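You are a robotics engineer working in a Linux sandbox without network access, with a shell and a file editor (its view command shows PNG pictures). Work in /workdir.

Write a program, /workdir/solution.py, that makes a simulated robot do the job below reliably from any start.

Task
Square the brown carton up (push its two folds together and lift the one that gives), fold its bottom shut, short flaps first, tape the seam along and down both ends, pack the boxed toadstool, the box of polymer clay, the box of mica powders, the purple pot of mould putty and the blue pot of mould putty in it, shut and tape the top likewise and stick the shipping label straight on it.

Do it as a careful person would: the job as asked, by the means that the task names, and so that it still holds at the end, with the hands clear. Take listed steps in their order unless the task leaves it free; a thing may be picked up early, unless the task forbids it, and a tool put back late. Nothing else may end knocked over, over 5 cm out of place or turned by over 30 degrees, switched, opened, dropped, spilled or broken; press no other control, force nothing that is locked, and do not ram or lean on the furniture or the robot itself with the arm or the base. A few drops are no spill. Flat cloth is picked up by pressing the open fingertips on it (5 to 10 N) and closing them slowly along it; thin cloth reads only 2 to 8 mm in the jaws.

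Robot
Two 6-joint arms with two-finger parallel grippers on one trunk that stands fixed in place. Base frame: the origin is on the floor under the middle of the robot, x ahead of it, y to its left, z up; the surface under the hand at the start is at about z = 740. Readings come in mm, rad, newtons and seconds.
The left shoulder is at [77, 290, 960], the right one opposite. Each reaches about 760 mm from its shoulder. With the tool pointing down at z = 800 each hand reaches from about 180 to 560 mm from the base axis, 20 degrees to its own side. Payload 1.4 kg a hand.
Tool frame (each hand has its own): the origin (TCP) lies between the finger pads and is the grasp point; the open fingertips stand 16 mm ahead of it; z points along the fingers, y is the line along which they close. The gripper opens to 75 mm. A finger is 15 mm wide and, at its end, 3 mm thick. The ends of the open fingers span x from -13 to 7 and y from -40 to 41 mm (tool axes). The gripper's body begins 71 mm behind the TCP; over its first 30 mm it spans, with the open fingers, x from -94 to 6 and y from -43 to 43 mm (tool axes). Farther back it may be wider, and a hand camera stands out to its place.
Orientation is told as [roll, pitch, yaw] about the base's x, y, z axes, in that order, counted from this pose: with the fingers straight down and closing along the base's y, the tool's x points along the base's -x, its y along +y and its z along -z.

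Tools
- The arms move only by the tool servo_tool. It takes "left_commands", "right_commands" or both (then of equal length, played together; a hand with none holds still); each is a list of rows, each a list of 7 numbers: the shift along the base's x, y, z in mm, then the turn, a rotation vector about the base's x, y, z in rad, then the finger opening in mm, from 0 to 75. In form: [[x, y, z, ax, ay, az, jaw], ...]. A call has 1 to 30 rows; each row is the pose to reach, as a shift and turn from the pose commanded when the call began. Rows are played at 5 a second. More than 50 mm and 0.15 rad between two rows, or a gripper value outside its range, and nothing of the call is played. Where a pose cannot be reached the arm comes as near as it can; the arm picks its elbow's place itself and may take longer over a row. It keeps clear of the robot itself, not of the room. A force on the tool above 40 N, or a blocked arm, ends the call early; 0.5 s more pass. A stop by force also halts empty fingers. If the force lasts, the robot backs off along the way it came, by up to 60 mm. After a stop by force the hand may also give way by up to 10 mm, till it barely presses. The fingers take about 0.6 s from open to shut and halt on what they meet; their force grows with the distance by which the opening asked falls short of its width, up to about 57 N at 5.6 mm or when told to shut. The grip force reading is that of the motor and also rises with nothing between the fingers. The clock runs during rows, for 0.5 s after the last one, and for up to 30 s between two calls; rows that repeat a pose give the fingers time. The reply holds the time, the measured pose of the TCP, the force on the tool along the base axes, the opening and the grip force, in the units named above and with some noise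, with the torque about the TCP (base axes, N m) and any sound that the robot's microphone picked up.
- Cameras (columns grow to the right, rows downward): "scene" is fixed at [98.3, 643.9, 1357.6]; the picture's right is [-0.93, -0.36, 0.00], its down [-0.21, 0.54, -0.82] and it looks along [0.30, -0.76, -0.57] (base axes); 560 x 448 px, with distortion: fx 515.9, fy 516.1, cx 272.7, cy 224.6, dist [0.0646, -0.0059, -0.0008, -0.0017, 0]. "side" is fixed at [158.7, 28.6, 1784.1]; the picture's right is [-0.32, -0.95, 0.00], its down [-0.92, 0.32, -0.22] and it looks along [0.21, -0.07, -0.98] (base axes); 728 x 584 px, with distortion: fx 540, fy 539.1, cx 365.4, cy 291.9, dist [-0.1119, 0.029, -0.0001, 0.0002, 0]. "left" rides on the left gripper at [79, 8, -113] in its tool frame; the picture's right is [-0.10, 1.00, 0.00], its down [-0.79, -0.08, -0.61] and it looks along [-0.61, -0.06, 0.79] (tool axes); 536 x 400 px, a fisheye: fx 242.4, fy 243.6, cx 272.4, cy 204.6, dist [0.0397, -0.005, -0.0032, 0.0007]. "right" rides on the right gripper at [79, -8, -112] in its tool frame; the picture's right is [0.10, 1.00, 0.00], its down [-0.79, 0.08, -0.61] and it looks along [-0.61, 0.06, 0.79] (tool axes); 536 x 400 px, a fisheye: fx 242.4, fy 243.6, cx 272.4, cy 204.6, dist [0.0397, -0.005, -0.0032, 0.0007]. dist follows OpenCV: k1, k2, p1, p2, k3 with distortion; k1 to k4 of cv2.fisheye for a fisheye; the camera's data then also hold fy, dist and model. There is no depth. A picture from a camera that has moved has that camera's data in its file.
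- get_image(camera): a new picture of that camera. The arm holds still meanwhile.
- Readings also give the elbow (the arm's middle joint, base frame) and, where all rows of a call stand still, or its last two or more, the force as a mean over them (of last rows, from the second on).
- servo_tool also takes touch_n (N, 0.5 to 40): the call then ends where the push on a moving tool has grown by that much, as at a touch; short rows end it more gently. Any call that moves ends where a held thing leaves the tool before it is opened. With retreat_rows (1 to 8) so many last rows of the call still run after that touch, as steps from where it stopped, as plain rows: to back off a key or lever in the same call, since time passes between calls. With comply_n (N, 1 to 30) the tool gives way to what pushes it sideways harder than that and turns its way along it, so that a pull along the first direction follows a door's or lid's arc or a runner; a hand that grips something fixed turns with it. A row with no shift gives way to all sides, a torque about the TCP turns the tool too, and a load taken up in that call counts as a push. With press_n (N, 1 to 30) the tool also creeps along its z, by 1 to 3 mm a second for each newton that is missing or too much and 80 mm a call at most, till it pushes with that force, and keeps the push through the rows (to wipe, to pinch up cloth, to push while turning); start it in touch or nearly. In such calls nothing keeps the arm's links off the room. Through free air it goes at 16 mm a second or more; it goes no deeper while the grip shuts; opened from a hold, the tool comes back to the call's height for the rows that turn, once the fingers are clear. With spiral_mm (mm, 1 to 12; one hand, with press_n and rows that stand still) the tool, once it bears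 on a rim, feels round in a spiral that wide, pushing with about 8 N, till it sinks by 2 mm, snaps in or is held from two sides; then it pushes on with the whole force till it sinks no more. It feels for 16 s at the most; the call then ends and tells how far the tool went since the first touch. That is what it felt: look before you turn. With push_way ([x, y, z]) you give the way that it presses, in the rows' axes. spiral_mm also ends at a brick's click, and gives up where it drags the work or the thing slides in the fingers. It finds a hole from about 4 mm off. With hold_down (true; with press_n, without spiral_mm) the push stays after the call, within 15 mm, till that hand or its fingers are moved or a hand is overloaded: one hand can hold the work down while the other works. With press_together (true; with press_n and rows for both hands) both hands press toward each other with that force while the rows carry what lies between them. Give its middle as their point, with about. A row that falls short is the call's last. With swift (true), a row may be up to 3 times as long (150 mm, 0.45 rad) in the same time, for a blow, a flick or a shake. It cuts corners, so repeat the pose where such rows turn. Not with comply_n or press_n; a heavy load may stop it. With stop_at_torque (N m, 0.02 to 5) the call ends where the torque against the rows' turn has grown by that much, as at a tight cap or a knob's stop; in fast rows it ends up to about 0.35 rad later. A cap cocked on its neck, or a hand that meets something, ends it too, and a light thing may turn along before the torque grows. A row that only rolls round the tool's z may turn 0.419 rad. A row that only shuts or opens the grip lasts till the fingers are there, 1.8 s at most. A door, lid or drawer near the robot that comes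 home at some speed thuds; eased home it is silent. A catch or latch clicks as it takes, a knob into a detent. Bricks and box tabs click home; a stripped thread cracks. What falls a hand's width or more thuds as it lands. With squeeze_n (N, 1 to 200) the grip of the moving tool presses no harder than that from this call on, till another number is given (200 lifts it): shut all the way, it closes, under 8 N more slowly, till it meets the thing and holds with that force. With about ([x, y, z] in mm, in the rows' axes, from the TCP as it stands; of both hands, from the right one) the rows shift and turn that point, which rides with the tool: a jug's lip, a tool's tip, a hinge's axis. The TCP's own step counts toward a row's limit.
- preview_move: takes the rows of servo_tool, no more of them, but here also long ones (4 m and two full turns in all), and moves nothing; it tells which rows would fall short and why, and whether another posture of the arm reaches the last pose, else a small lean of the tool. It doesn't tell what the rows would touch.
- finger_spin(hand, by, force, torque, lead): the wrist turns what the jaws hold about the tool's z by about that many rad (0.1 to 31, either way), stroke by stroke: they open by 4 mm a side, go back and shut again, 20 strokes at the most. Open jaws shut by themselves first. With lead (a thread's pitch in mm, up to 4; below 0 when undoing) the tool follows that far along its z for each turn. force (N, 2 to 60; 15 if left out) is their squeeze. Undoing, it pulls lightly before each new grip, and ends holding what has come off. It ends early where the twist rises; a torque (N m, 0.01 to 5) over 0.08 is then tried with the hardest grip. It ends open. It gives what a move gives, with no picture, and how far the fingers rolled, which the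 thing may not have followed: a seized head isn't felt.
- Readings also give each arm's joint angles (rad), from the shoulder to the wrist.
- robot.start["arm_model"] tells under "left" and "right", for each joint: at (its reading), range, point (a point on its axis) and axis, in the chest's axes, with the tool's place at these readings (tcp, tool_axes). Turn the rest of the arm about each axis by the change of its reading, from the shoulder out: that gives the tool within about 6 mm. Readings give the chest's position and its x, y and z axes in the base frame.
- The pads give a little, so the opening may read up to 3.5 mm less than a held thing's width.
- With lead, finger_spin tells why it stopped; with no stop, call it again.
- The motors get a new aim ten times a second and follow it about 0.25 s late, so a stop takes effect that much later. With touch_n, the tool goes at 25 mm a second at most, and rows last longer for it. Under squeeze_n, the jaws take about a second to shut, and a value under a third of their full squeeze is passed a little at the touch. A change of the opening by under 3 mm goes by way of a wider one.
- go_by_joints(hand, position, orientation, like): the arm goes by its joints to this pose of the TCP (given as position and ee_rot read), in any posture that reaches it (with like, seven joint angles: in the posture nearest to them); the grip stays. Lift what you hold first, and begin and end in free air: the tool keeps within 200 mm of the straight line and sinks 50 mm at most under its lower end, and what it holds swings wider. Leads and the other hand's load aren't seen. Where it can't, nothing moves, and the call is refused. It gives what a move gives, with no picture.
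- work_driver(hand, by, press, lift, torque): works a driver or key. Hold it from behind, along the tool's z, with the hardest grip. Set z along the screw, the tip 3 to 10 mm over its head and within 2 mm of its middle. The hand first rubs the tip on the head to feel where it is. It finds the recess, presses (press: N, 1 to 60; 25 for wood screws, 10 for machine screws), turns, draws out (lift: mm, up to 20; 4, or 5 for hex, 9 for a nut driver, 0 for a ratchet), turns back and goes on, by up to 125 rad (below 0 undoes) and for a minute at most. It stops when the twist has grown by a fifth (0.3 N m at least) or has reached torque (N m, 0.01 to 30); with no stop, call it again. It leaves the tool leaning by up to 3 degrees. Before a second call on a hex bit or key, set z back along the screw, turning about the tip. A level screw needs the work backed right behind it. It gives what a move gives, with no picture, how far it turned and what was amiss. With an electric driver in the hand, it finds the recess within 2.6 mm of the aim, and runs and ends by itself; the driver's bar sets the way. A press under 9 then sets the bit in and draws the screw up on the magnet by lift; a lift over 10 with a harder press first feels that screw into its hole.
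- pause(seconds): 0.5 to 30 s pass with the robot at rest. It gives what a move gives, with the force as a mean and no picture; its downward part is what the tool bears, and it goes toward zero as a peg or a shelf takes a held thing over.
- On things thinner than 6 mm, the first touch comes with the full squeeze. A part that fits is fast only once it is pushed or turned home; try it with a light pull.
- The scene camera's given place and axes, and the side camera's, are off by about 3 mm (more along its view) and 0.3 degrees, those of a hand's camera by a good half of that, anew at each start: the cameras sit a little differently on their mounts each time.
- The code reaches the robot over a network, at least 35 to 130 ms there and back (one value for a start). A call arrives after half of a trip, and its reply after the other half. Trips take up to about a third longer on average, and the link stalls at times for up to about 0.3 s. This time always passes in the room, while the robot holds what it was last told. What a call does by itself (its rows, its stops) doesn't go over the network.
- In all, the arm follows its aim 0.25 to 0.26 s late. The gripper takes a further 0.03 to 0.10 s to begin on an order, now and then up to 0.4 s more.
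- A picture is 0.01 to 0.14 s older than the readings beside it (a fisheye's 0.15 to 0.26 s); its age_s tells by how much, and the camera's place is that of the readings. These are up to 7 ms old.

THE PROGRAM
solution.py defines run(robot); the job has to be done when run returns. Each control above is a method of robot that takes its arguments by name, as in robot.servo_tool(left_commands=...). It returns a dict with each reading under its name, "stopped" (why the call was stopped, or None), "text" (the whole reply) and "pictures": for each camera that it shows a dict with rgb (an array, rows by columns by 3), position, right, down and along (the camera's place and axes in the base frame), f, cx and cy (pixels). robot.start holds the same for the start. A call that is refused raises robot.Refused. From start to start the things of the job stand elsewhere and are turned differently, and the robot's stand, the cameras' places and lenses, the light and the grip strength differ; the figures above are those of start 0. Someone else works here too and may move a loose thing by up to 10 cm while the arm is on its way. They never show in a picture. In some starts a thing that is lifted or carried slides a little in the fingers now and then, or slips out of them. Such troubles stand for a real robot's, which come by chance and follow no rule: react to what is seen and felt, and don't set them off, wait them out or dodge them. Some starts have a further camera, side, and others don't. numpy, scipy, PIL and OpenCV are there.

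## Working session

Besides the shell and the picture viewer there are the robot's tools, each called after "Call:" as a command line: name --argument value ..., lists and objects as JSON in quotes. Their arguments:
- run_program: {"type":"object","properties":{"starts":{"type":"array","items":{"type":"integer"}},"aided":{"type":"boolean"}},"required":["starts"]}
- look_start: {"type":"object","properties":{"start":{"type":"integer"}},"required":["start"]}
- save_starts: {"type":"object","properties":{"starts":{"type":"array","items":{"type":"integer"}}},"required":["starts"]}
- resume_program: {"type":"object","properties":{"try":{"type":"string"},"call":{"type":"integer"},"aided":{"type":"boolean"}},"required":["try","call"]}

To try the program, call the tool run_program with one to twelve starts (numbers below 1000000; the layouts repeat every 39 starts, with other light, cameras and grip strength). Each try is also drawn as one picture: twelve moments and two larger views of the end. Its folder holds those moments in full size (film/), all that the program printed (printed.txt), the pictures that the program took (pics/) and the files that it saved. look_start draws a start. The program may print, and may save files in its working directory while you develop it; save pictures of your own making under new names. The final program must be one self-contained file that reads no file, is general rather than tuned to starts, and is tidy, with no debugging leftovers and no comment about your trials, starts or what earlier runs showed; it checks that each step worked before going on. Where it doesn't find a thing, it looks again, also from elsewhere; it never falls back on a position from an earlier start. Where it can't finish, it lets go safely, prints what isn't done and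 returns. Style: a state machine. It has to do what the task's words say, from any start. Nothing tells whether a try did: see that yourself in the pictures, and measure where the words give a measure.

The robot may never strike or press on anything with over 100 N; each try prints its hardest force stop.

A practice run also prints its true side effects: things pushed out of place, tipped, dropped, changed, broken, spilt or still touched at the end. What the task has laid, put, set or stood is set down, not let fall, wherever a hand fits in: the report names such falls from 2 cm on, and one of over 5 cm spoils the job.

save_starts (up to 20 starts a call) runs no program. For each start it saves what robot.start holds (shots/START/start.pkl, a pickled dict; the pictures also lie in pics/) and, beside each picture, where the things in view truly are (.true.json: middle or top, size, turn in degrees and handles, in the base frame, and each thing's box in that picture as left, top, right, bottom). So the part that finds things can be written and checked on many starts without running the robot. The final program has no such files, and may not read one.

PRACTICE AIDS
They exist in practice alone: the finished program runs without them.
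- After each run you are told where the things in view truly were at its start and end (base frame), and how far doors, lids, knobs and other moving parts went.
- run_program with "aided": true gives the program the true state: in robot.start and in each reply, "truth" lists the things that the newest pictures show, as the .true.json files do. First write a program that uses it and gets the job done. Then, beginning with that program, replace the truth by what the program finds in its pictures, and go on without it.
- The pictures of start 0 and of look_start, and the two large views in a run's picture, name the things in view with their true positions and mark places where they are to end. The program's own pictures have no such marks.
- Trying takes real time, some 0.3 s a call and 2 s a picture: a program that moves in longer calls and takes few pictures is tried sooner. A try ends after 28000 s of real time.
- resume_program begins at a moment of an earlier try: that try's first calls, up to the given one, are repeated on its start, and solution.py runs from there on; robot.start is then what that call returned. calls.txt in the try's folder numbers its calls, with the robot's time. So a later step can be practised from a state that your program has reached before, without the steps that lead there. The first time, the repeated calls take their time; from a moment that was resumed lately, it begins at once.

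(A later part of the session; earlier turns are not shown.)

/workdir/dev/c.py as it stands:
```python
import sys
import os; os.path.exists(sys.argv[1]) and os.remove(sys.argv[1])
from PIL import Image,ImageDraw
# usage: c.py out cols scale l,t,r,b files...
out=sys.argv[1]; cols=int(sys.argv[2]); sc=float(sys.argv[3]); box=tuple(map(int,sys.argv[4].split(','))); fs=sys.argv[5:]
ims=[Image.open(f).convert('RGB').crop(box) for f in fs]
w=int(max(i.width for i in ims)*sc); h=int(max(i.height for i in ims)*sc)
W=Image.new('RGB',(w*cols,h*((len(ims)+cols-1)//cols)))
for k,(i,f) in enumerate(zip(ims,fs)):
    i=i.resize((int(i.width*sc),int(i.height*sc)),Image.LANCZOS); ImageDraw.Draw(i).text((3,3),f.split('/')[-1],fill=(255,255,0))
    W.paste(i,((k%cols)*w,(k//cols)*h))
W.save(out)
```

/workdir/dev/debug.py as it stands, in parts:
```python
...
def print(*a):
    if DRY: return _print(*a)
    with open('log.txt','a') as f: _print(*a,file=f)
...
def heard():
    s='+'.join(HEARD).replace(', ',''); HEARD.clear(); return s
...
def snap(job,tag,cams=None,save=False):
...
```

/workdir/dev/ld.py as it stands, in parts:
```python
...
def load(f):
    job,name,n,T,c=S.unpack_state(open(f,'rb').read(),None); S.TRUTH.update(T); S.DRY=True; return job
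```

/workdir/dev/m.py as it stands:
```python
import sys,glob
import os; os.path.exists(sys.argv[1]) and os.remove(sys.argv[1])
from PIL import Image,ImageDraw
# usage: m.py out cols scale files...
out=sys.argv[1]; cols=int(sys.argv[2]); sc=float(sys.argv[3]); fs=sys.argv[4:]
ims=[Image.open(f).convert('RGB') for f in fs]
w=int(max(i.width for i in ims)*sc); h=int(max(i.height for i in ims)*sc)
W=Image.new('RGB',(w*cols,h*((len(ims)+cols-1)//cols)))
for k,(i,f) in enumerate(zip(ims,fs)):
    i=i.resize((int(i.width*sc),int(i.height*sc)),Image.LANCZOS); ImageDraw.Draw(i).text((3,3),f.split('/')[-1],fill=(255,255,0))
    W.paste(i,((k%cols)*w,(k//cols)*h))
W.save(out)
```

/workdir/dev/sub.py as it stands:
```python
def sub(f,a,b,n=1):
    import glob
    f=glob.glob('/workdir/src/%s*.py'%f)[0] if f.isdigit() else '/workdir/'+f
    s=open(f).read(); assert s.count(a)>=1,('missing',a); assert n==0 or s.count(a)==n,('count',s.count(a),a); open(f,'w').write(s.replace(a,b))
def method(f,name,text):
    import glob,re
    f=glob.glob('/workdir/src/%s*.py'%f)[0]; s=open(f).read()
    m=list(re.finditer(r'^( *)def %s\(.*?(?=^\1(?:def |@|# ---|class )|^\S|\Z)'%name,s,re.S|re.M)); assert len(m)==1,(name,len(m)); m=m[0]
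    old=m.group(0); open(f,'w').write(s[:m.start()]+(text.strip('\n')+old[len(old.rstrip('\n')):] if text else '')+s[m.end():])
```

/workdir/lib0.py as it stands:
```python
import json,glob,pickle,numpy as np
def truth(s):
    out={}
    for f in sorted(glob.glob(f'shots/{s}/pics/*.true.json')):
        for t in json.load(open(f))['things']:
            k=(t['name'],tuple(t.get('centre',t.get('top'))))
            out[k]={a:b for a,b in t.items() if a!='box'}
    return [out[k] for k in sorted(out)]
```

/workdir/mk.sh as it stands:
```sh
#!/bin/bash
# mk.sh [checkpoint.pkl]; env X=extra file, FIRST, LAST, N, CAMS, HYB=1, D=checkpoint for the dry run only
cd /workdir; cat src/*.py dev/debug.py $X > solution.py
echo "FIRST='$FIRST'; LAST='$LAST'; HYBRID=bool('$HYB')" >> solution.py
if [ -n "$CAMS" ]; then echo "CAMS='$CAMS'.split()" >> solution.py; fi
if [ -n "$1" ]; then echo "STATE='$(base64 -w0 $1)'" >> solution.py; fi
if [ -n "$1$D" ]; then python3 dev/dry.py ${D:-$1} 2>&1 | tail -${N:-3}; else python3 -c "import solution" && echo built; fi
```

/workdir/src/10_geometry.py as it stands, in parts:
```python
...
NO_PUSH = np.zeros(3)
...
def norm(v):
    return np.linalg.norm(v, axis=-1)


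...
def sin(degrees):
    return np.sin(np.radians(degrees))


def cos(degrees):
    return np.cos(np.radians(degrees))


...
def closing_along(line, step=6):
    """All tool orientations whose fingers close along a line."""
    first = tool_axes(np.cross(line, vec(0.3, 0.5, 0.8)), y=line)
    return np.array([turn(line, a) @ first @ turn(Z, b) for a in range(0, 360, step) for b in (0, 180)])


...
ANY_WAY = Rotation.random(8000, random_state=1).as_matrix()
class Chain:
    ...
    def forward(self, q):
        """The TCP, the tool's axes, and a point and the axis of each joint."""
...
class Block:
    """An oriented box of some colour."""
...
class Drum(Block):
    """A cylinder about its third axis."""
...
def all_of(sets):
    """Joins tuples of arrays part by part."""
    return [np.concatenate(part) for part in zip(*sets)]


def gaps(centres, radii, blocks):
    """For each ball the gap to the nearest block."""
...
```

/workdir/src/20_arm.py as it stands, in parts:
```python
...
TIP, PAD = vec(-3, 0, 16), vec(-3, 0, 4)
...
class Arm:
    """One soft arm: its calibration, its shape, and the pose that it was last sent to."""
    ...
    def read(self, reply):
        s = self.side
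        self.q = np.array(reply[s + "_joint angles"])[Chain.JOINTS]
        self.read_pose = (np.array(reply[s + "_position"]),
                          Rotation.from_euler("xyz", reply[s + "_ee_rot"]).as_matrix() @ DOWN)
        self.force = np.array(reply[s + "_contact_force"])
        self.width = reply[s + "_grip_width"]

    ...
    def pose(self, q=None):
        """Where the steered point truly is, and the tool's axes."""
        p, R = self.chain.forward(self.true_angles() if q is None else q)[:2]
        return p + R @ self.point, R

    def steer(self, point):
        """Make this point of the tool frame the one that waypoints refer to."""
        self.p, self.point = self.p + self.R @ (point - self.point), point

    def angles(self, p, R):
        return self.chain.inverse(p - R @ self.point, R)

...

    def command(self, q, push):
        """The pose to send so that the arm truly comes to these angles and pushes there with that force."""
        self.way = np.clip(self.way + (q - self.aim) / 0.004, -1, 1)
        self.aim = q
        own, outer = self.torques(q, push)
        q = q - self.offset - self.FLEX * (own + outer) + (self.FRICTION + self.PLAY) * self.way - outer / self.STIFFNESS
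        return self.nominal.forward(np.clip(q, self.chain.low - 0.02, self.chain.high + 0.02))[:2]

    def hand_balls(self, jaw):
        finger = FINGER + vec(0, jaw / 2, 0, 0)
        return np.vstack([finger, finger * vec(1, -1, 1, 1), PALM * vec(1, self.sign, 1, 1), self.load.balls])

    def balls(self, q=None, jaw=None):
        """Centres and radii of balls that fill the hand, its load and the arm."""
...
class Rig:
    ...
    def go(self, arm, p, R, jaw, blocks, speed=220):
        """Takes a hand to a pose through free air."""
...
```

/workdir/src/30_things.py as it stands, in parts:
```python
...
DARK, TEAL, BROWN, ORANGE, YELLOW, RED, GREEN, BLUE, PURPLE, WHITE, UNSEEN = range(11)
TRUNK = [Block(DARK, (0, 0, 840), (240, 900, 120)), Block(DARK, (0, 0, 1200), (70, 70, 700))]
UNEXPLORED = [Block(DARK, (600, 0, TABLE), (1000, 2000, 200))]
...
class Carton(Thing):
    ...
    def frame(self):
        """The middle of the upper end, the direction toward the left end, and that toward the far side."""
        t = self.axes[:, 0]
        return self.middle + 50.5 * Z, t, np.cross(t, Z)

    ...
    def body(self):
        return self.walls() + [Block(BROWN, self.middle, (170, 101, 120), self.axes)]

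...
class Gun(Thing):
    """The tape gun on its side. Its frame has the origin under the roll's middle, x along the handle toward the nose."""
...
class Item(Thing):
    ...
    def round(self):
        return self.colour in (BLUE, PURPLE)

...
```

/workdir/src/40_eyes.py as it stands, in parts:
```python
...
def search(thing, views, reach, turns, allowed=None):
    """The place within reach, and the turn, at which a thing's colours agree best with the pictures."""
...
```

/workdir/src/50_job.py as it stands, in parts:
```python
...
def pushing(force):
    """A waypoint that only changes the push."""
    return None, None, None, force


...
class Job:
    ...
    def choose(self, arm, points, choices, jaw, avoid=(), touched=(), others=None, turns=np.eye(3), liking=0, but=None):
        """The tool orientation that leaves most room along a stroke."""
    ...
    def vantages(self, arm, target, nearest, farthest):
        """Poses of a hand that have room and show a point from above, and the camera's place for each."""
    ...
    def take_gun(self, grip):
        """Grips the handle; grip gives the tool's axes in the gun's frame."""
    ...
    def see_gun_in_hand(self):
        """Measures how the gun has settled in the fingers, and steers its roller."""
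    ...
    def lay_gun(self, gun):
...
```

Call:
run_program --starts '[0]' --aided true

```text
start 0: the program ran to its end; ended at 48 s after 502 calls; force stops 0; side effects: none; picture: runs/060_start0/film.png
truly, at the start (base frame, mm): brown carton middle [304.0, -113.0, 742.0], turned -85.0 degrees; boxed toadstool middle [444.0, 34.0, 761.0], turned -29.0 degrees; brown carton inside top [260.0, -116.0, 818.0], turned -85.0 degrees; box of polymer clay middle [561.0, 48.0, 757.0], turned -9.0 degrees; box of mica powders middle [473.0, 170.0, 756.0], turned 106.0 degrees; pot of mould putty middle [385.0, 164.0, 761.0], turned 79.0 degrees; pot of mould putty middle [298.0, 50.0, 761.0], turned 152.0 degrees; shipping label middle [606.0, -346.0, 815.0], turned -109.0 degrees; brown carton back wall middle [316.0, -262.0, 751.0], turned to 178.0 degrees (shut 90.0, open 0.0); brown carton back top flap middle [405.0, -255.0, 751.0], turned to 0.0 degrees (shut 90.0, open 0.0); brown carton front top flap middle [393.0, -106.0, 742.0], turned to 0.0 degrees (shut 90.0, open 0.0); brown carton left wall middle [302.0, -83.0, 748.0], turned to 2.0 degrees (shut 90.0, open 0.0); brown carton back bottom flap middle [228.0, -269.0, 751.0], turned to 0.0 degrees (shut 90.0, open 0.0); brown carton left top flap middle [386.0, -76.0, 748.0], turned to 0.0 degrees (shut 90.0, open 0.0); brown carton front bottom flap middle [216.0, -120.0, 742.0], turned to 0.0 degrees (shut 90.0, open 0.0); brown carton left bottom flap middle [217.0, -90.0, 748.0], turned to 0.0 degrees (shut 90.0, open 0.0)
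truly, at the end (base frame, mm): brown carton middle [304.0, -113.0, 742.0], turned -85.0 degrees; boxed toadstool middle [444.0, 34.0, 761.0], turned -29.0 degrees; brown carton inside top [260.0, -116.0, 818.0], turned -85.0 degrees; box of polymer clay middle [561.0, 48.0, 757.0], turned -9.0 degrees; box of mica powders middle [473.0, 170.0, 756.0], turned 106.0 degrees; pot of mould putty middle [385.0, 164.0, 761.0], turned 79.0 degrees; pot of mould putty middle [298.0, 50.0, 761.0], turned 152.0 degrees; shipping label middle [606.0, -346.0, 815.0], turned -109.0 degrees; brown carton back top flap middle [405.0, -255.0, 751.0], turned to 0.0 degrees (shut 90.0, open 0.0); brown carton back wall middle [316.0, -262.0, 751.0], turned to 178.0 degrees (shut 90.0, open 0.0); brown carton back bottom flap middle [228.0, -269.0, 751.0], turned to 0.0 degrees (shut 90.0, open 0.0); red tape gun middle [365.0, -513.0, 769.0], turned 11.0 degrees; brown carton front top flap middle [393.0, -106.0, 742.0], turned to 0.0 degrees (shut 90.0, open 0.0); label feeder middle [631.0, -354.0, 777.0], turned -109.0 degrees; brown carton left top flap middle [386.0, -76.0, 748.0], turned to 0.0 degrees (shut 90.0, open 0.0); brown carton left wall middle [302.0, -83.0, 748.0], turned to 2.0 degrees (shut 90.0, open 0.0)
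truly, parts that move: brown carton back wall turns from 90 (shut) to 0 (open) degrees: 178 at the start, 178 to 178 on the way, 178 at the end; brown carton back top flap turns from 90 (shut) to 0 (open) degrees: 0 at the start, 0 to 0 on the way, 0 at the end; brown carton front top flap turns from 90 (shut) to 0 (open) degrees: 0 at the start, 0 to 0 on the way, 0 at the end; brown carton left wall turns from 90 (shut) to 0 (open) degrees: 2 at the start, 2 to 2 on the way, 2 at the end; brown carton back bottom flap turns from 90 (shut) to 0 (open) degrees: 0 at the start, 0 to 0 on the way, 0 at the end; brown carton left top flap turns from 90 (shut) to 0 (open) degrees: 0 at the start, 0 to 0 on the way, 0 at the end; brown carton front bottom flap turns from 90 (shut) to 0 (open) degrees: 0 at the start, 0 to 0 on the way, 0 at the end; brown carton left bottom flap turns from 90 (shut) to 0 (open) degrees: 0 at the start, 0 to 0 on the way, 0 at the end
```

```bash
cd /workdir; python3 -c "
import pickle,re,collections
st,o=pickle.load(open('runs/060_start0/pre.pkl','rb'))
print(len(o)); print(*collections.Counter(re.sub(r'[-\d.]+(, [-\d.]+)*','#',t)[:230] for _,_,t in o).most_common(8),sep='\n'); print([t for *_,t in o if 'meet' in t][0])"
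```

```text
500
('every row is in reach', 438)
("right hand would fall short: row # (row #: the arm would meet the robot's body; short by # mm and # rad; no clear posture reaches the last pose from here; it does with the tool turned by [#] rad about the base axes)", 42)
("right hand would fall short: row # (row #: the arm would meet the robot's body; short by # mm and # rad; no clear posture reaches the last pose from here)", 20)
right hand would fall short: row 19, 20, 21, 22, 23, 24, 25, 26, 27, 28, 29, 30 (row 19: the arm would meet the robot's body; short by 2.0 mm and 0.07 rad; no clear posture reaches the last pose from here)
```

```bash
cd /workdir; cat > /tmp/t1.py <<'EOF'
exec(open('/workdir/dev/off.py').read())
import re
st,o=pickle.load(open('runs/060_start0/pre.pkl','rb')); a=Arm(st,'right'); hb=a.hand_balls(75)
B=[];G=[]
for q0,q,t in o:
    m=re.search(r'short: row (\d+)',t); Q=q0+np.linspace(.3,1,30)[:,None]*(q-q0)
    if m: B.append(Q[int(m[1])-1]); G.append(Q[int(m[1])-3])
    else: G.append(q)
def feats(Q):
    Q=np.array(Q); c,r=a.balls(Q,75); g1=gaps(c,r,TRUNK[:1]); g2=gaps(c,r,[Drum(0,a.base-20*Z,(110,110,120))]); return g1.min(-1),g1.argmin(-1),g2.min(-1),g2.argmin(-1),c[np.arange(len(Q)),g1.argmin(-1)],gaps(c,r,TRUNK[1:]).min(-1)
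f=feats(B); print(len(hb))
for i in np.argsort(f[0])[::2]: print('%d'%f[0][i],f[1][i],'%d'%f[2][i],f[3][i],f[4][i].round(),'%d'%f[5][i],B[i][:3])
g=feats(G); print(np.sort(g[0])[:60:4],np.sort(g[2])[:60:4],np.sort(g[5])[:10],np.min(G,0))
EOF
python3 /tmp/t1.py
```

```text
50
-11 1 61 59 [ 95. -43. 890.] 55 [1.1 0.3 1.9]
-3 10 30 41 [ 128. -218.  899.] 193 [ 0.2 -0.6  2.9]
0 2 47 42 [ 122. -455.  887.] 258 [-0.2  0.3  2.5]
5 3 0 5 [ 130. -346.  904.] 195 [ 0.6 -0.   2.6]
7 42 -3 42 [ 127. -294.  922.] 253 [-0.4  0.2  2.6]
15 1 51 42 [ 137. -448.  896.] 247 [0.1 0.6 2.5]
19 15 58 59 [ 140. -334.  771.] 286 [-0.5  1.1  2. ]
22 42 55 52 [ 158. -101.  875.] 123 [0.6 0.  2.8]
25 24 65 59 [ 157. -437.  862.] 267 [-0.9  0.2  2.4]
27 42 66 59 [ 163. -398.  867.] 247 [-0.7  0.1  2.5]
28 10 55 59 [ 161. -449.  798.] 330 [-0.6  0.9  2.1]
30 42 54 59 [ 167. -400.  861.] 328 [-0.6  0.9  2. ]
31 10 55 59 [164.  28. 856.] 91 [1.1 0.9 1.4]
33 20 68 59 [ 157. -217.  772.] 212 [-0.3  1.3  2. ]
35 10 56 59 [ 166. -187.  768.] 136 [0.9 0.9 2.1]
35 19 43 19 [ 168. -277.  873.] 226 [-0.4 -0.   2.7]
36 5 57 52 [ 168. -380.  772.] 231 [0.3 1.1 2.7]
36 5 53 52 [ 169. -405.  801.] 253 [-0.   0.5  2.9]
37 24 56 59 [ 170. -229.  832.] 160 [-0.   0.5  2.6]
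38 15 54 59 [161.  12. 819.] 127 [0.8 0.7 1.8]
39 52 56 59 [ 202. -200.  869.] 192 [0.6 0.9 2.7]
40 52 51 52 [ 203. -321.  852.] 245 [-0.1  1.1  2.7]
41 5 52 5 [ 173. -281.  856.] 181 [0.7 0.2 2.6]
41 1 60 59 [ 164. -284.  805.] 238 [0.3 1.1 1.8]
42 15 57 59 [165.  -3. 816.] 132 [0.8 0.4 2.2]
42 24 54 59 [ 175. -420.  797.] 348 [-1.   0.8  2.1]
43 42 62 42 [ 179. -254.  850.] 188 [0.2 0.  2.7]
44 1 29 42 [ 166. -313.  849.] 219 [ 0.2 -0.1  2.5]
46 10 63 52 [ 178. -202.  841.] 186 [ 0.6 -0.1  2.8]
47 10 58 10 [ 180. -301.  853.] 177 [0.7 0.4 2.6]
52 42 12 42 [ 139. -275.  965.] 210 [-0.2 -0.2  2.6]
[-14.6  -0.6   7.7  10.5  11.8  14.9  19.4  20.3  23.1  27.3  30.   32.   34.3  35.1  38. ] [ 2.7 11.  17.3 18.8 22.5 23.4 23.6 24.1 24.5 25.  25.4 26.1 26.8 27.8 28.2] [15.4 23.5 25.4 30.5 32.6 35.6 35.8 37.2 37.8 38.7] [-1.5 -1.   1.1 -1.5  0.1 -1.9]
```

```bash
cd /workdir; sed -i '/^def feats/,$d' /tmp/t1.py; cat >> /tmp/t1.py <<'EOF'
cb,r=a.balls(np.array(B),75); cg,_=a.balls(np.array(G),75); res=[]
import itertools
for fr,top,R,H,extra in itertools.product((130,140,150,160,170),(890,900,910,920,940),(50,60,70,80),(980,1020,1060),(0,10,20,30)):
    bl=[Block(0,(0,0,top-100),(2*fr,940,200)),Drum(0,(60,-300,H-100),(2*R,2*R,200))]; rr=r+extra*(np.arange(len(r))<50)
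    b,g=gaps(cb,rr,bl).min(-1),gaps(cg,rr,bl).min(-1); res.append((4*(b>0).sum()+(g<0).sum(),(b>0).sum(),(g<0).sum(),fr,top,R,H,extra))
for x in sorted(res)[:8]: print(*x)
print(st['arm_model']['right']['range'])
EOF
python3 /tmp/t1.py
```

```text
68 2 60 170 890 70 980 0
72 2 64 170 890 80 980 0
74 3 62 170 890 60 1020 0
74 4 58 170 890 60 980 0
75 2 67 170 900 70 980 0
75 4 59 170 890 50 1020 0
78 2 70 170 900 80 980 0
78 5 58 170 890 50 980 0
[[-2.58309, 3.01942], [-1.53589, 2.05949], [0.0, 0.0], [0.03491, 3.05433], [-1.53589, 1.53589], [0.03491, 3.10669], [-2.05949, 2.05949]]
```

```bash
cd /workdir; grep -n "GRIP, ROLLER" -A3 old/src_v1/30*; grep -n "def at" -A2 old/src_v1/30*; cat runs/047_start1/printed.txt | cut -c1-150; python3 dev/m.py /tmp/m.png 3 1 runs/059_start1/s02[1-3]*.png runs/059_start15/s02[3-5]*.png
```

```text
115:    GRIP, ROLLER, WEIGHT = vec(-89, -27, -14), vec(105, -60, -1), vec(-19, -12, 0)
116-    BALLS = np.array([(105, -60, 0, 27), (65, -40, 0, 27), (0, 0, 0, 58), (-130, -27, 0, 20), (-178, -27, 0, 20)], float)
117-
118-    @property
122:    def at(self, point):
123-        return vec(self.x, self.y, TABLE + 29) + point @ self.axes.T
124-
17 gun bb=90 fb=90 lb=90 lw=91 rb=90 (417,-104,866|145,90) l(-7,6,0)w46 r(-4,2,-7)w22 
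18 begun bb=90 fb=90 lb=90 lw=91 rb=90 (417,-104,866|145,90) l(-8,5,0)w46 r(4,-8,-7)w22 ripripriprip+rip
19 beside bb=90 fb=90 lb=90 lw=91 rb=90 (417,-104,866|145,90) l(0,1,-4)w0 r(3,-8,-7)w22 
20 along bb=90 fb=90 lb=90 lw=91 rb=90 (417,-104,866|145,90) l(0,1,-4)w0 r(-24,0,-52)w22 ripriprip
21 down bb=90 fb=90 lb=90 lw=91 rb=90 (417,-104,866|145,90) l(0,1,-4)w0 r(5,-15,2)w22 riprip
22 gun bb=90 fb=90 lb=90 lw=91 rb=90 (417,-104,866|145,90) l(0,0,1)w0 r(-1,-1,-2)w65 snap
23 carton bb=90 fb=90 lb=90 lw=91 rb=90 (417,-104,866|145,90) l(0,1,0)w75 r(-1,-1,0)w75 
CK 137 turn_over
```

View /tmp/m.png

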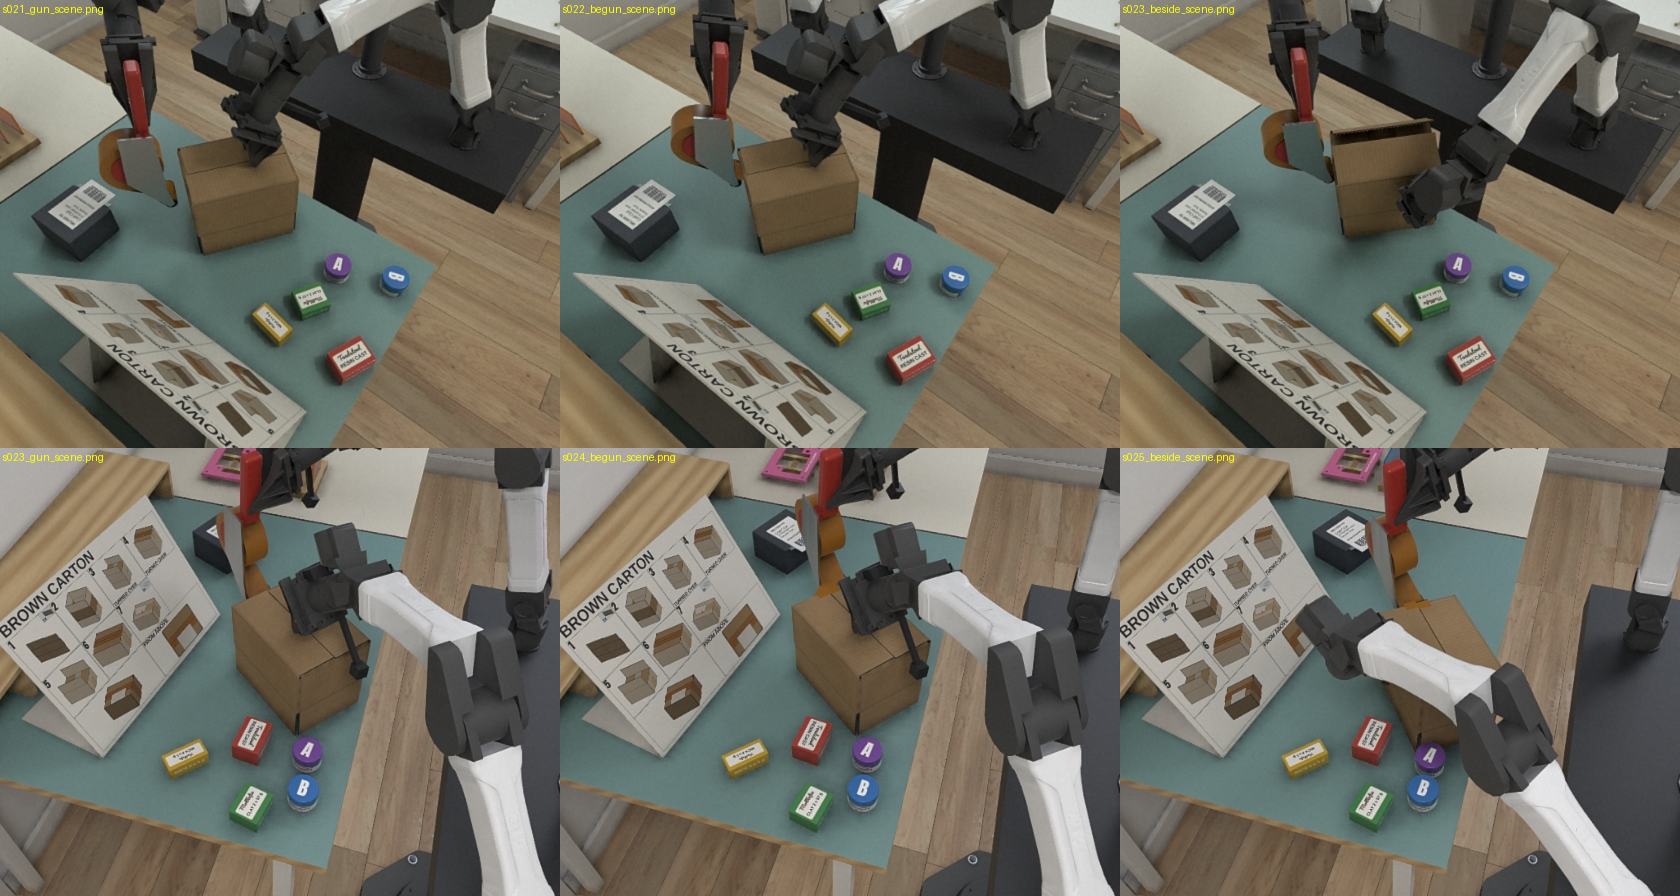

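```bash
cd /workdir; grep CK runs/059_start1/log.txt runs/059_start15/log.txt | tr '\n' ' '; cat > /tmp/e.py <<'EOF'
import sys; sys.path.insert(0,'/workdir/dev')
from sub import *
sub('30','TRUNK = [Block(DARK, (0, 0, 840), (240, 900, 120)), Block(DARK, (0, 0, 1200), (70, 70, 700))]','''TRUNK = [Block(DARK, (0, 0, 790), (334, 940, 200)), Block(DARK, (0, 0, 1200), (70, 70, 700)),
         Drum(DARK, (60, 300, 890), (140, 140, 200)), Drum(DARK, (60, -300, 890), (140, 140, 200))]''')
sub('20','''    def command(self, q, push):''','''    def lacking(self):
        """The push that would bring the steered point from where it is to where it was sent."""
        _, _, joints, axes = self.chain.forward(self.aim)
        levers = np.cross(axes, self.p - joints)
        return np.linalg.solve(levers.T / self.STIFFNESS @ levers / 1000 + LEVEL, self.p - self.pose()[0])

    def command(self, q, push):''')
EOF
python3 /tmp/e.py; cat > dev/x.py <<'EOF'
def trial(self):
        carton, left, right, move = self.carton, self.left, self.right, self.rig.move
        top, t, n = carton.frame()
        if self.grip is None:
          self.take_gun(TAPING_GRIP)
          move({right: [(right.p + 70 * Z,)]})
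          right.steer(TIP + (Gun.ROLLER - Gun.GRIP) @ self.grip)
        def roller(along, up, tilt):
            nose = -t * cos(tilt) - Z * sin(tilt)
            return top + along * t + up * Z, np.column_stack([nose, np.cross(nose, n), -n]) @ self.grip
        if not hasattr(self,'xx'):
          middle, choices = top + 10 * t + 5 * Z, closing_along(n, 3)
          R = self.choose(left, middle, choices, 45, (), carton.body(), liking=-choices[:, 2, 2])
          move({left: [(middle, R)]}, speed=40)
          self.go(right, *roller(-150, -60, 85), 0, speed=150)
          self.see_gun_in_hand(); self.xx=1
          return self.trial
        F=np.column_stack([t,n,Z])
        move({right:[roller(-122,-60,85)]},speed=30)
        drag=side=0
        for s,(along,up,tilt,a,f) in enumerate([(-108.5,-60,85,0,5),(-108.5,-40,85,0,5),(-108.5,-20,85,0,5),(-108.5,-5,85,0,4),(-108.5,2,85,0,3),(-108.5,2,85,30,2),(-108.5,2,85,60,2),(-108.5,2,85,90,3),(-90,2,85,90,6),(-60,2,85,90,6)]):
            out=-t*cos(a)+Z*sin(a); way=Z*cos(a)+t*sin(a); p,R=roller(along,up,tilt)
            move({right:[(p+13*out,R,None,-f*out+drag*way+side*n)]},speed=30)
            l=right.lacking(); print(s,(right.p-top)@F,(right.pose()[0]-right.p)@F,'force',(right.push+l)@F,heard())
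            if s: drag+=l@way; side+=l@n
        snap(self,'begun',('scene','side','right'))
Job.trial=trial
EOF
grep -h "CK.*tape" runs/059_start1/log.txt
```

```text
runs/059_start1/log.txt:CK 73 ready_gun t=106 runs/059_start1/log.txt:CK 96 square t=148 runs/059_start1/log.txt:CK 122 stand_up t=201 runs/059_start1/log.txt:CK 136 fold_short_flap t=228 runs/059_start1/log.txt:CK 151 fold_short_flap t=266 runs/059_start1/log.txt:CK 170 fold_long_flaps t=309 runs/059_start1/log.txt:CK 193 tape t=362 runs/059_start15/log.txt:CK 72 ready_gun t=112 runs/059_start15/log.txt:CK 93 square t=145 runs/059_start15/log.txt:CK 119 stand_up t=203 runs/059_start15/log.txt:CK 133 fold_short_flap t=227 runs/059_start15/log.txt:CK 155 fold_short_flap t=288 runs/059_start15/log.txt:CK 175 fold_short_flap t=341 runs/059_start15/log.txt:CK 194 fold_long_flaps t=385 runs/059_start15/log.txt:CK 217 tape t=440 runs/059_start15/log.txt:CK 273 turn_over t=556 runs/059_start15/log.txt:CK 300 flare_flaps t=602 CK 193 tape t=362
```

```bash
cd /workdir; X=dev/x.py FIRST=trial HYB=1 ./mk.sh runs/059_start1/ck_193.pkl
```

```text
9 [-60.   0.  15.] [-1.1 -0.6 -0.1] force [ 0.3  0.9 -6. ] 
CK 216 None t=43
time 43 cpu 0
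```

Call:
resume_program --try "059_start1" --call 193 --aided true

```text
start 1: the program ran to its end; ended at 415 s after 34 calls; force stops 0; side effects: pk carton back bottom is still touched; pk carton front bottom is still touched; pk gun is still touched; picture: runs/061_start1/film.png
truly, at the start (base frame, mm): brown carton middle [505.0, 35.0, 742.0], turned -90.0 degrees; boxed toadstool middle [611.0, 346.0, 761.0], turned 155.0 degrees; brown carton inside top [460.0, 35.0, 818.0], turned -90.0 degrees; box of polymer clay middle [553.0, 222.0, 757.0], turned -32.0 degrees; box of mica powders middle [638.0, 186.0, 756.0], turned -100.0 degrees; pot of mould putty middle [460.0, 227.0, 761.0], turned 107.0 degrees; pot of mould putty middle [417.0, 336.0, 761.0], turned 16.0 degrees; shipping label middle [675.0, -285.0, 815.0], turned -90.0 degrees; brown carton left bottom flap middle [420.0, 65.0, 748.0], turned to 0.0 degrees (shut 90.0, open 0.0); red tape gun middle [469.0, -378.0, 769.0], turned 6.0 degrees; brown carton front bottom flap middle [416.0, 35.0, 742.0], turned to 0.0 degrees (shut 90.0, open 0.0); brown carton left wall middle [505.0, 65.0, 748.0], turned to 2.0 degrees (shut 90.0, open 0.0); brown carton left top flap middle [590.0, 65.0, 748.0], turned to 0.0 degrees (shut 90.0, open 0.0); brown carton right bottom flap middle [420.0, -145.0, 744.0], turned to -0.0 degrees (shut 90.0, open 0.0); brown carton front top flap middle [594.0, 35.0, 742.0], turned to 0.0 degrees (shut 90.0, open 0.0); brown carton back bottom flap middle [416.0, -115.0, 751.0], turned to 0.0 degrees (shut 90.0, open 0.0)
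truly, at the end (base frame, mm): brown carton middle [415.0, -90.0, 866.0], turned -36.0 degrees; boxed toadstool middle [611.0, 346.0, 761.0], turned 155.0 degrees; brown carton inside top [460.0, -28.0, 911.0], turned -36.0 degrees; box of polymer clay middle [553.0, 222.0, 757.0], turned -32.0 degrees; box of mica powders middle [638.0, 189.0, 756.0], turned -100.0 degrees; pot of mould putty middle [460.0, 227.0, 761.0], turned 107.0 degrees; pot of mould putty middle [417.0, 336.0, 761.0], turned 16.0 degrees; shipping label middle [675.0, -285.0, 815.0], turned -90.0 degrees; brown carton left bottom flap middle [406.0, 11.0, 913.0], turned to 90.0 degrees (shut 90.0, open 0.0); brown carton front bottom flap middle [437.0, -59.0, 917.0], turned to 90.3 degrees (shut 90.0, open 0.0); brown carton back bottom flap middle [486.0, 1.0, 917.0], turned to 90.3 degrees (shut 90.0, open 0.0); red tape gun middle [566.0, -125.0, 1047.0], turned -69.0 degrees; brown carton left wall middle [375.0, 34.0, 866.0], turned to 88.6 degrees (shut 90.0, open 0.0); brown carton right bottom flap middle [517.0, -69.0, 913.0], turned to 90.0 degrees (shut 90.0, open 0.0); brown carton back wall middle [508.0, 32.0, 866.0], turned to 91.4 degrees (shut 90.0, open 0.0); brown carton right wall middle [548.0, -92.0, 866.0], turned to 88.6 degrees (shut 90.0, open 0.0)
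truly, parts that move: brown carton left bottom flap turns from 90 (shut) to 0 (open) degrees: 0 at the start, 0 to 138.1 on the way, 90 at the end; brown carton front bottom flap turns from 90 (shut) to 0 (open) degrees: 0 at the start, -7 to 90.3 on the way, 90.3 at the end; brown carton left wall turns from 90 (shut) to 0 (open) degrees: 2 at the start, 2 to 135 on the way, 88.6 at the end; brown carton left top flap turns from 90 (shut) to 0 (open) degrees: 0 at the start, 0 to 0.4 on the way, 0.3 at the end; brown carton right bottom flap turns from 90 (shut) to 0 (open) degrees: -0 at the start, -0 to 135.4 on the way, 90 at the end; brown carton front top flap turns from 90 (shut) to 0 (open) degrees: 0 at the start, 0 to 4.6 on the way, 0 at the end; brown carton back bottom flap turns from 90 (shut) to 0 (open) degrees: 0 at the start, -18.8 to 90.3 on the way, 90.3 at the end; brown carton back wall turns from 90 (shut) to 0 (open) degrees: 178 at the start, 45 to 178 on the way, 91.4 at the end
```

```bash
cd /workdir; cat $(ls -d runs/* | tail -1)/log.txt
```

```text
19 confirm gun (506,-391,46) guess (-1,0,0,0) err (-1,1,0,0) 175/218 
20 see_gun_in_hand gun (639,-121,0) guess (1,1,-1,0) err - 33/44 
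  gun in hand [ 0.4  1.8 -0.6] [-0.6  1.9 -0.4]
CK 213 trial t=399
0 [-121.5    0.   -60. ] [ 4.9  0.8 -0.2] force [ 4.7 -0.2  0. ] 
1 [-121.5    0.   -40. ] [ 5.3 -1.5 -5.2] force [ 4.8 -0.3  0.7] rip
2 [-121.5   -0.   -20. ] [ 5.6 -1.7 -2.2] force [ 4.7 -0.2  0.7] rip
3 [-121.5    0.    -5. ] [ 4.7 -1.8 -1.2] force [ 3.8 -0.   0.6] rip
4 [-121.5    0.     2. ] [10.9  3.7  4.5] force [ 2.3 -0.2 -0. ] rip
5 [-119.8    0.     8.5] [ 8.5 -0.3 -1.4] force [ 1.3 -0.3 -1. ] 
6 [-115.     0.    13.3] [ 3.3 -1.9 -6.4] force [ 0.8 -0.7 -1. ] 
7 [-108.5   -0.    15. ] [-6.1 -8.1 -9.9] force [ 0.7 -0.2 -2. ] 
8 [-90.  -0.  15.] [-26.  -23.  -34.5] force [ 3.1  0.3 -1.8] 
9 [-60.   0.  15.] [-51.3 -23.8 -31.7] force [ 6.9  1.2 -1.9] 
21 begun bb=90 fb=90 lb=90 lw=89 rb=90 (415,-90,866|144,90) l(-17,11,0)w44 r(28,-49,-32)w22 
CK 227 None t=414
```

```bash
cd /workdir; python3 - <<'EOF'
s=open('dev/x.py').read().split("        F=np.column_stack")[0]
s+='''        F=np.column_stack([t,n,Z])
        def roll(*steps):
            for along,up,tilt,ahead,down in steps:
                move({right:[(*roller(along,up,tilt),None,ahead*t-down*Z)]},speed=30)
                l=right.lacking(); print((right.p-top)@F,(right.pose()[0]-right.p)@F,'force',(right.push+l)@F,heard())
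        roll((-120,-60,85,0,0),(-117,-60,85,5,0),(-117,-6,85,5,-.7),(-115,4,85,3,-.5),(-108,10,85,2,0),(-98,10,85,1,2),(-90,10,85,1,6),(-60,10,85,1,6))
        move({left: [pushing(NO_PUSH), (left.p + 30 * Z + 20 * t,)]})
        passing = [right.balls(right.angles(*roller(s, 13, 85 - (s + 60) * 47 / 162)[:2])) for s in range(-60, 125, 20)]
        beside = top + 50 * t + 58 * n + 5 * Z
        R = self.choose(left, beside, ANY_WAY, 0, (), carton.body(), all_of(passing), liking=-0.5 * ANY_WAY[:, 2, 2])
        self.go(left, beside + 25 * Z, R, 0)
        move({left: [(beside,), pushing(-9.5 * Z)]}, speed=50)
        roll((-10,10,70,1,6),(40,10,55,1,6),(88,10,40,1,6),(100,10,38,.7,4),(108,10,38,.3,2),(115,6,38,-.5,1.5),(118,-3,38,-2,1.5),(118,-12,38,-5,1),(118,-60,38,-5,1),(124,-60,38,0,0),(175,-35,38,0,0),(175,50,38,0,0))
        move({left: [pushing(NO_PUSH), (left.p + 40 * Z + 30 * n,)]})
        self.lay_gun(self.gun)
        for a in self.rig.arms:
            P,A,E=self.vantages(a,top+a.sign*100*t,200,260); i=norm(E-top-a.sign*280*t-150*Z).argmin(); self.go(a,P[i],A[i],75)
        snap(self,'done',('left','side','right'))
Job.trial=trial
'''
open('dev/x.py','w').write(s)
EOF
X=dev/x.py FIRST=trial HYB=1 ./mk.sh runs/061_start1/ck_213.pkl
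```

```text
[175.   0.  50.] [-0.1  0.  -0.1] force [ 0. -0.  0.] 
CK 246 None t=70
time 70 cpu 2
```

Call:
resume_program --try "061_start1" --call 213 --aided true

```text
start 1: the program ran to its end; ended at 480 s after 40 calls; force stops 0; side effects: none; picture: runs/062_start1/film.png
truly, at the start (base frame, mm): brown carton middle [505.0, 35.0, 742.0], turned -90.0 degrees; boxed toadstool middle [611.0, 346.0, 761.0], turned 155.0 degrees; brown carton inside top [460.0, 35.0, 818.0], turned -90.0 degrees; box of polymer clay middle [553.0, 222.0, 757.0], turned -32.0 degrees; box of mica powders middle [638.0, 186.0, 756.0], turned -100.0 degrees; pot of mould putty middle [460.0, 227.0, 761.0], turned 107.0 degrees; pot of mould putty middle [417.0, 336.0, 761.0], turned 16.0 degrees; shipping label middle [675.0, -285.0, 815.0], turned -90.0 degrees; brown carton left bottom flap middle [420.0, 65.0, 748.0], turned to 0.0 degrees (shut 90.0, open 0.0); red tape gun middle [469.0, -378.0, 769.0], turned 6.0 degrees; brown carton front bottom flap middle [416.0, 35.0, 742.0], turned to 0.0 degrees (shut 90.0, open 0.0); brown carton left wall middle [505.0, 65.0, 748.0], turned to 2.0 degrees (shut 90.0, open 0.0); brown carton left top flap middle [590.0, 65.0, 748.0], turned to 0.0 degrees (shut 90.0, open 0.0); brown carton right bottom flap middle [420.0, -145.0, 744.0], turned to -0.0 degrees (shut 90.0, open 0.0); brown carton front top flap middle [594.0, 35.0, 742.0], turned to 0.0 degrees (shut 90.0, open 0.0); brown carton back bottom flap middle [416.0, -115.0, 751.0], turned to 0.0 degrees (shut 90.0, open 0.0)
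truly, at the end (base frame, mm): brown carton middle [415.0, -91.0, 866.0], turned -36.0 degrees; boxed toadstool middle [611.0, 346.0, 761.0], turned 155.0 degrees; brown carton inside top [460.0, -29.0, 911.0], turned -36.0 degrees; box of polymer clay middle [553.0, 222.0, 757.0], turned -32.0 degrees; box of mica powders middle [638.0, 189.0, 756.0], turned -100.0 degrees; pot of mould putty middle [460.0, 227.0, 761.0], turned 107.0 degrees; pot of mould putty middle [417.0, 336.0, 761.0], turned 16.0 degrees; shipping label middle [675.0, -285.0, 815.0], turned -90.0 degrees; brown carton right wall middle [548.0, -92.0, 866.0], turned to 88.6 degrees (shut 90.0, open 0.0); brown carton right bottom flap middle [517.0, -69.0, 913.0], turned to 90.0 degrees (shut 90.0, open 0.0); brown carton left bottom flap middle [406.0, 10.0, 913.0], turned to 90.0 degrees (shut 90.0, open 0.0); brown carton front bottom flap middle [437.0, -60.0, 917.0], turned to 90.2 degrees (shut 90.0, open 0.0); brown carton left wall middle [375.0, 34.0, 866.0], turned to 88.6 degrees (shut 90.0, open 0.0); brown carton right top flap middle [548.0, -93.0, 782.0], turned to 0.0 degrees (shut 90.0, open 0.0); brown carton back bottom flap middle [486.0, 1.0, 917.0], turned to 90.3 degrees (shut 90.0, open 0.0); brown carton front top flap middle [415.0, -90.0, 778.0], turned to 0.7 degrees (shut 90.0, open 0.0)
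truly, parts that move: brown carton left bottom flap turns from 90 (shut) to 0 (open) degrees: 0 at the start, 0 to 90 on the way, 90 at the end; brown carton front bottom flap turns from 90 (shut) to 0 (open) degrees: 0 at the start, 0 to 90.3 on the way, 90.2 at the end; brown carton left wall turns from 90 (shut) to 0 (open) degrees: 2 at the start, 2 to 88.7 on the way, 88.6 at the end; brown carton left top flap turns from 90 (shut) to 0 (open) degrees: 0 at the start, 0 to 0.4 on the way, 0.3 at the end; brown carton right bottom flap turns from 90 (shut) to 0 (open) degrees: -0 at the start, -0 to 90 on the way, 90 at the end; brown carton front top flap turns from 90 (shut) to 0 (open) degrees: 0 at the start, 0 to 0.7 on the way, 0.7 at the end; brown carton back bottom flap turns from 90 (shut) to 0 (open) degrees: 0 at the start, 0 to 90.3 on the way, 90.3 at the end; brown carton back wall turns from 90 (shut) to 0 (open) degrees: 91.3 at the start, 91.3 to 91.4 on the way, 91.4 at the end
```

```bash
cd /workdir; d=$(ls -d runs/* | tail -1); cat $d/log.txt; python3 dev/c.py /tmp/m.png 2 2 70,0,470,230 $d/s*done_{left,right}.png
```

```text
[-120.   -0.  -60.] [-1.2  0.8 -1.2] force [ 0.1 -0.3  0.4] 
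[-117.   -0.  -60.] [ 1.4  0.8 -1. ] force [ 4.9 -0.3  0.3] 
[-117.   -0.   -6.] [ 1.4 -0.1  0.7] force [4.9 0.1 0.5] rip
[-115.    0.    4.] [6.4 4.7 5. ] force [ 2.5 -0.3 -0. ] 
[-108.   -0.   10.] [20.7  4.6  3.4] force [ 0.7 -0.5 -0.6] 
[-98.  -0.  10.] [15.1  1.4  3.6] force [ 0.   0.1 -2.8] 
[-90.  -0.  10.] [8.1 3.3 3.6] force [ 0.4 -0.2 -6.5] rip
[-60.   0.  10.] [0.8 3.5 3.8] force [ 0.9 -0.2 -6.3] rip
[-10.  -0.  10.] [3.2 3.8 3.3] force [ 0.7 -0.1 -6.3] riprip
[40. -0. 10.] [5.8 2.5 2. ] force [ 0.3  0.4 -6.6] riprip
[88.  0. 10.] [3.2 2.3 2.1] force [ 0.5  0.2 -6.4] rip
[100.  -0.  10.] [0.1 0.4 1. ] force [ 0.6  0.  -4.1] rip
[108.  -0.  10.] [ 0.2 -0.3  0.5] force [ 0.2  0.2 -2.1] 
[115.   0.   6.] [ 3.3 -0.3 -3.8] force [-0.9  0.2 -1.2] 
[118.  -0.  -3.] [ 0.6 -3.3 -5.5] force [-2.1  0.3 -1. ] 
[118.  -0. -12.] [-0.6 -4.2 -4.7] force [-5.1  0.4 -0.6] rip
[118.  -0. -60.] [-0.1 -3.7 -3. ] force [-5.3  0.6 -0.9] rip
[124.   0. -60.] [ 2.  -1.4 -2.4] force [-0.4  0.4  0.1] 
[175.   0. -35.] [0.6 1.1 1. ] force [-0.  -0.1 -0.1] 
[175.   0.  50.] [ 2.2  2.4 -3. ] force [ 0.2 -0.5  0.5] snap
21 lay_gun gun (504,-393,46) guess (1,3,0,0) err (-1,2,0,0) 183/230 
22 done bb=90 fb=90 lb=90 lw=89 rb=90 (415,-91,866|144,90) l(-2,-1,0)w74 r(-1,1,2)w75 
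CK 253 None t=479
```

View /tmp/m.png

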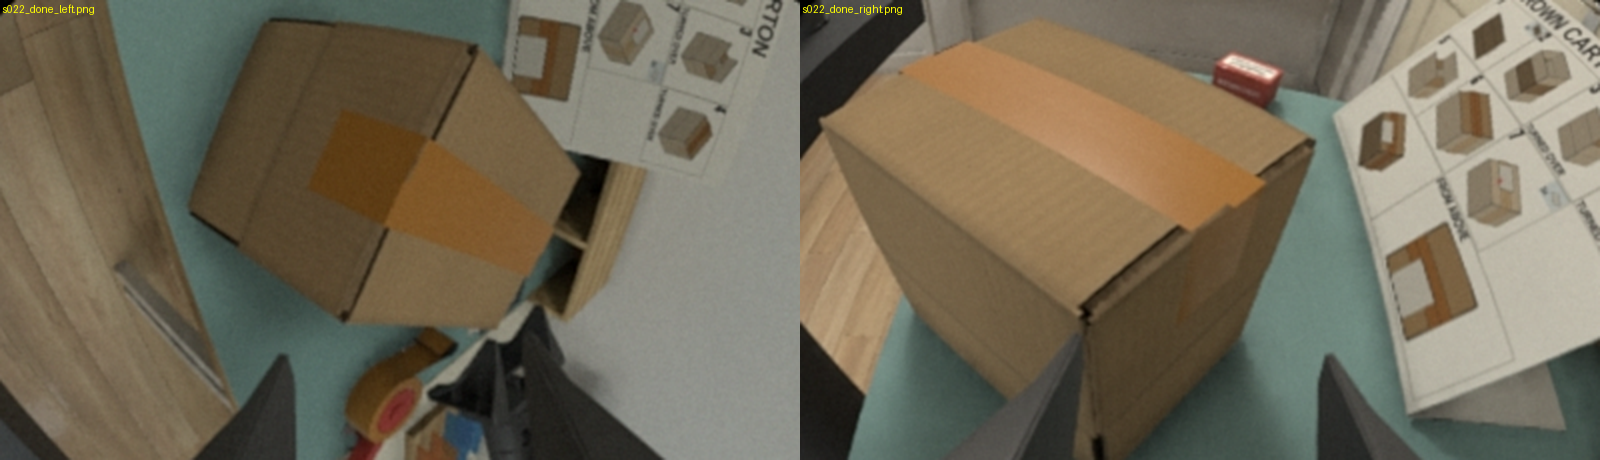

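```bash
cd /workdir; d=runs/062_start1; python3 dev/c.py /tmp/a.png 1 5 220,70,340,190 $d/s*done_right.png; ls $d/film; python3 dev/m.py /tmp/m.png 2 1 /tmp/a.png $(ls $d/film/* | tail -1)
```

```text
00_363s.png
01_382s.png
02_382s.png
03_403s.png
04_403s.png
05_425s.png
06_425s.png
07_447s.png
08_447s.png
09_469s.png
10_469s.png
11_480s.png
```

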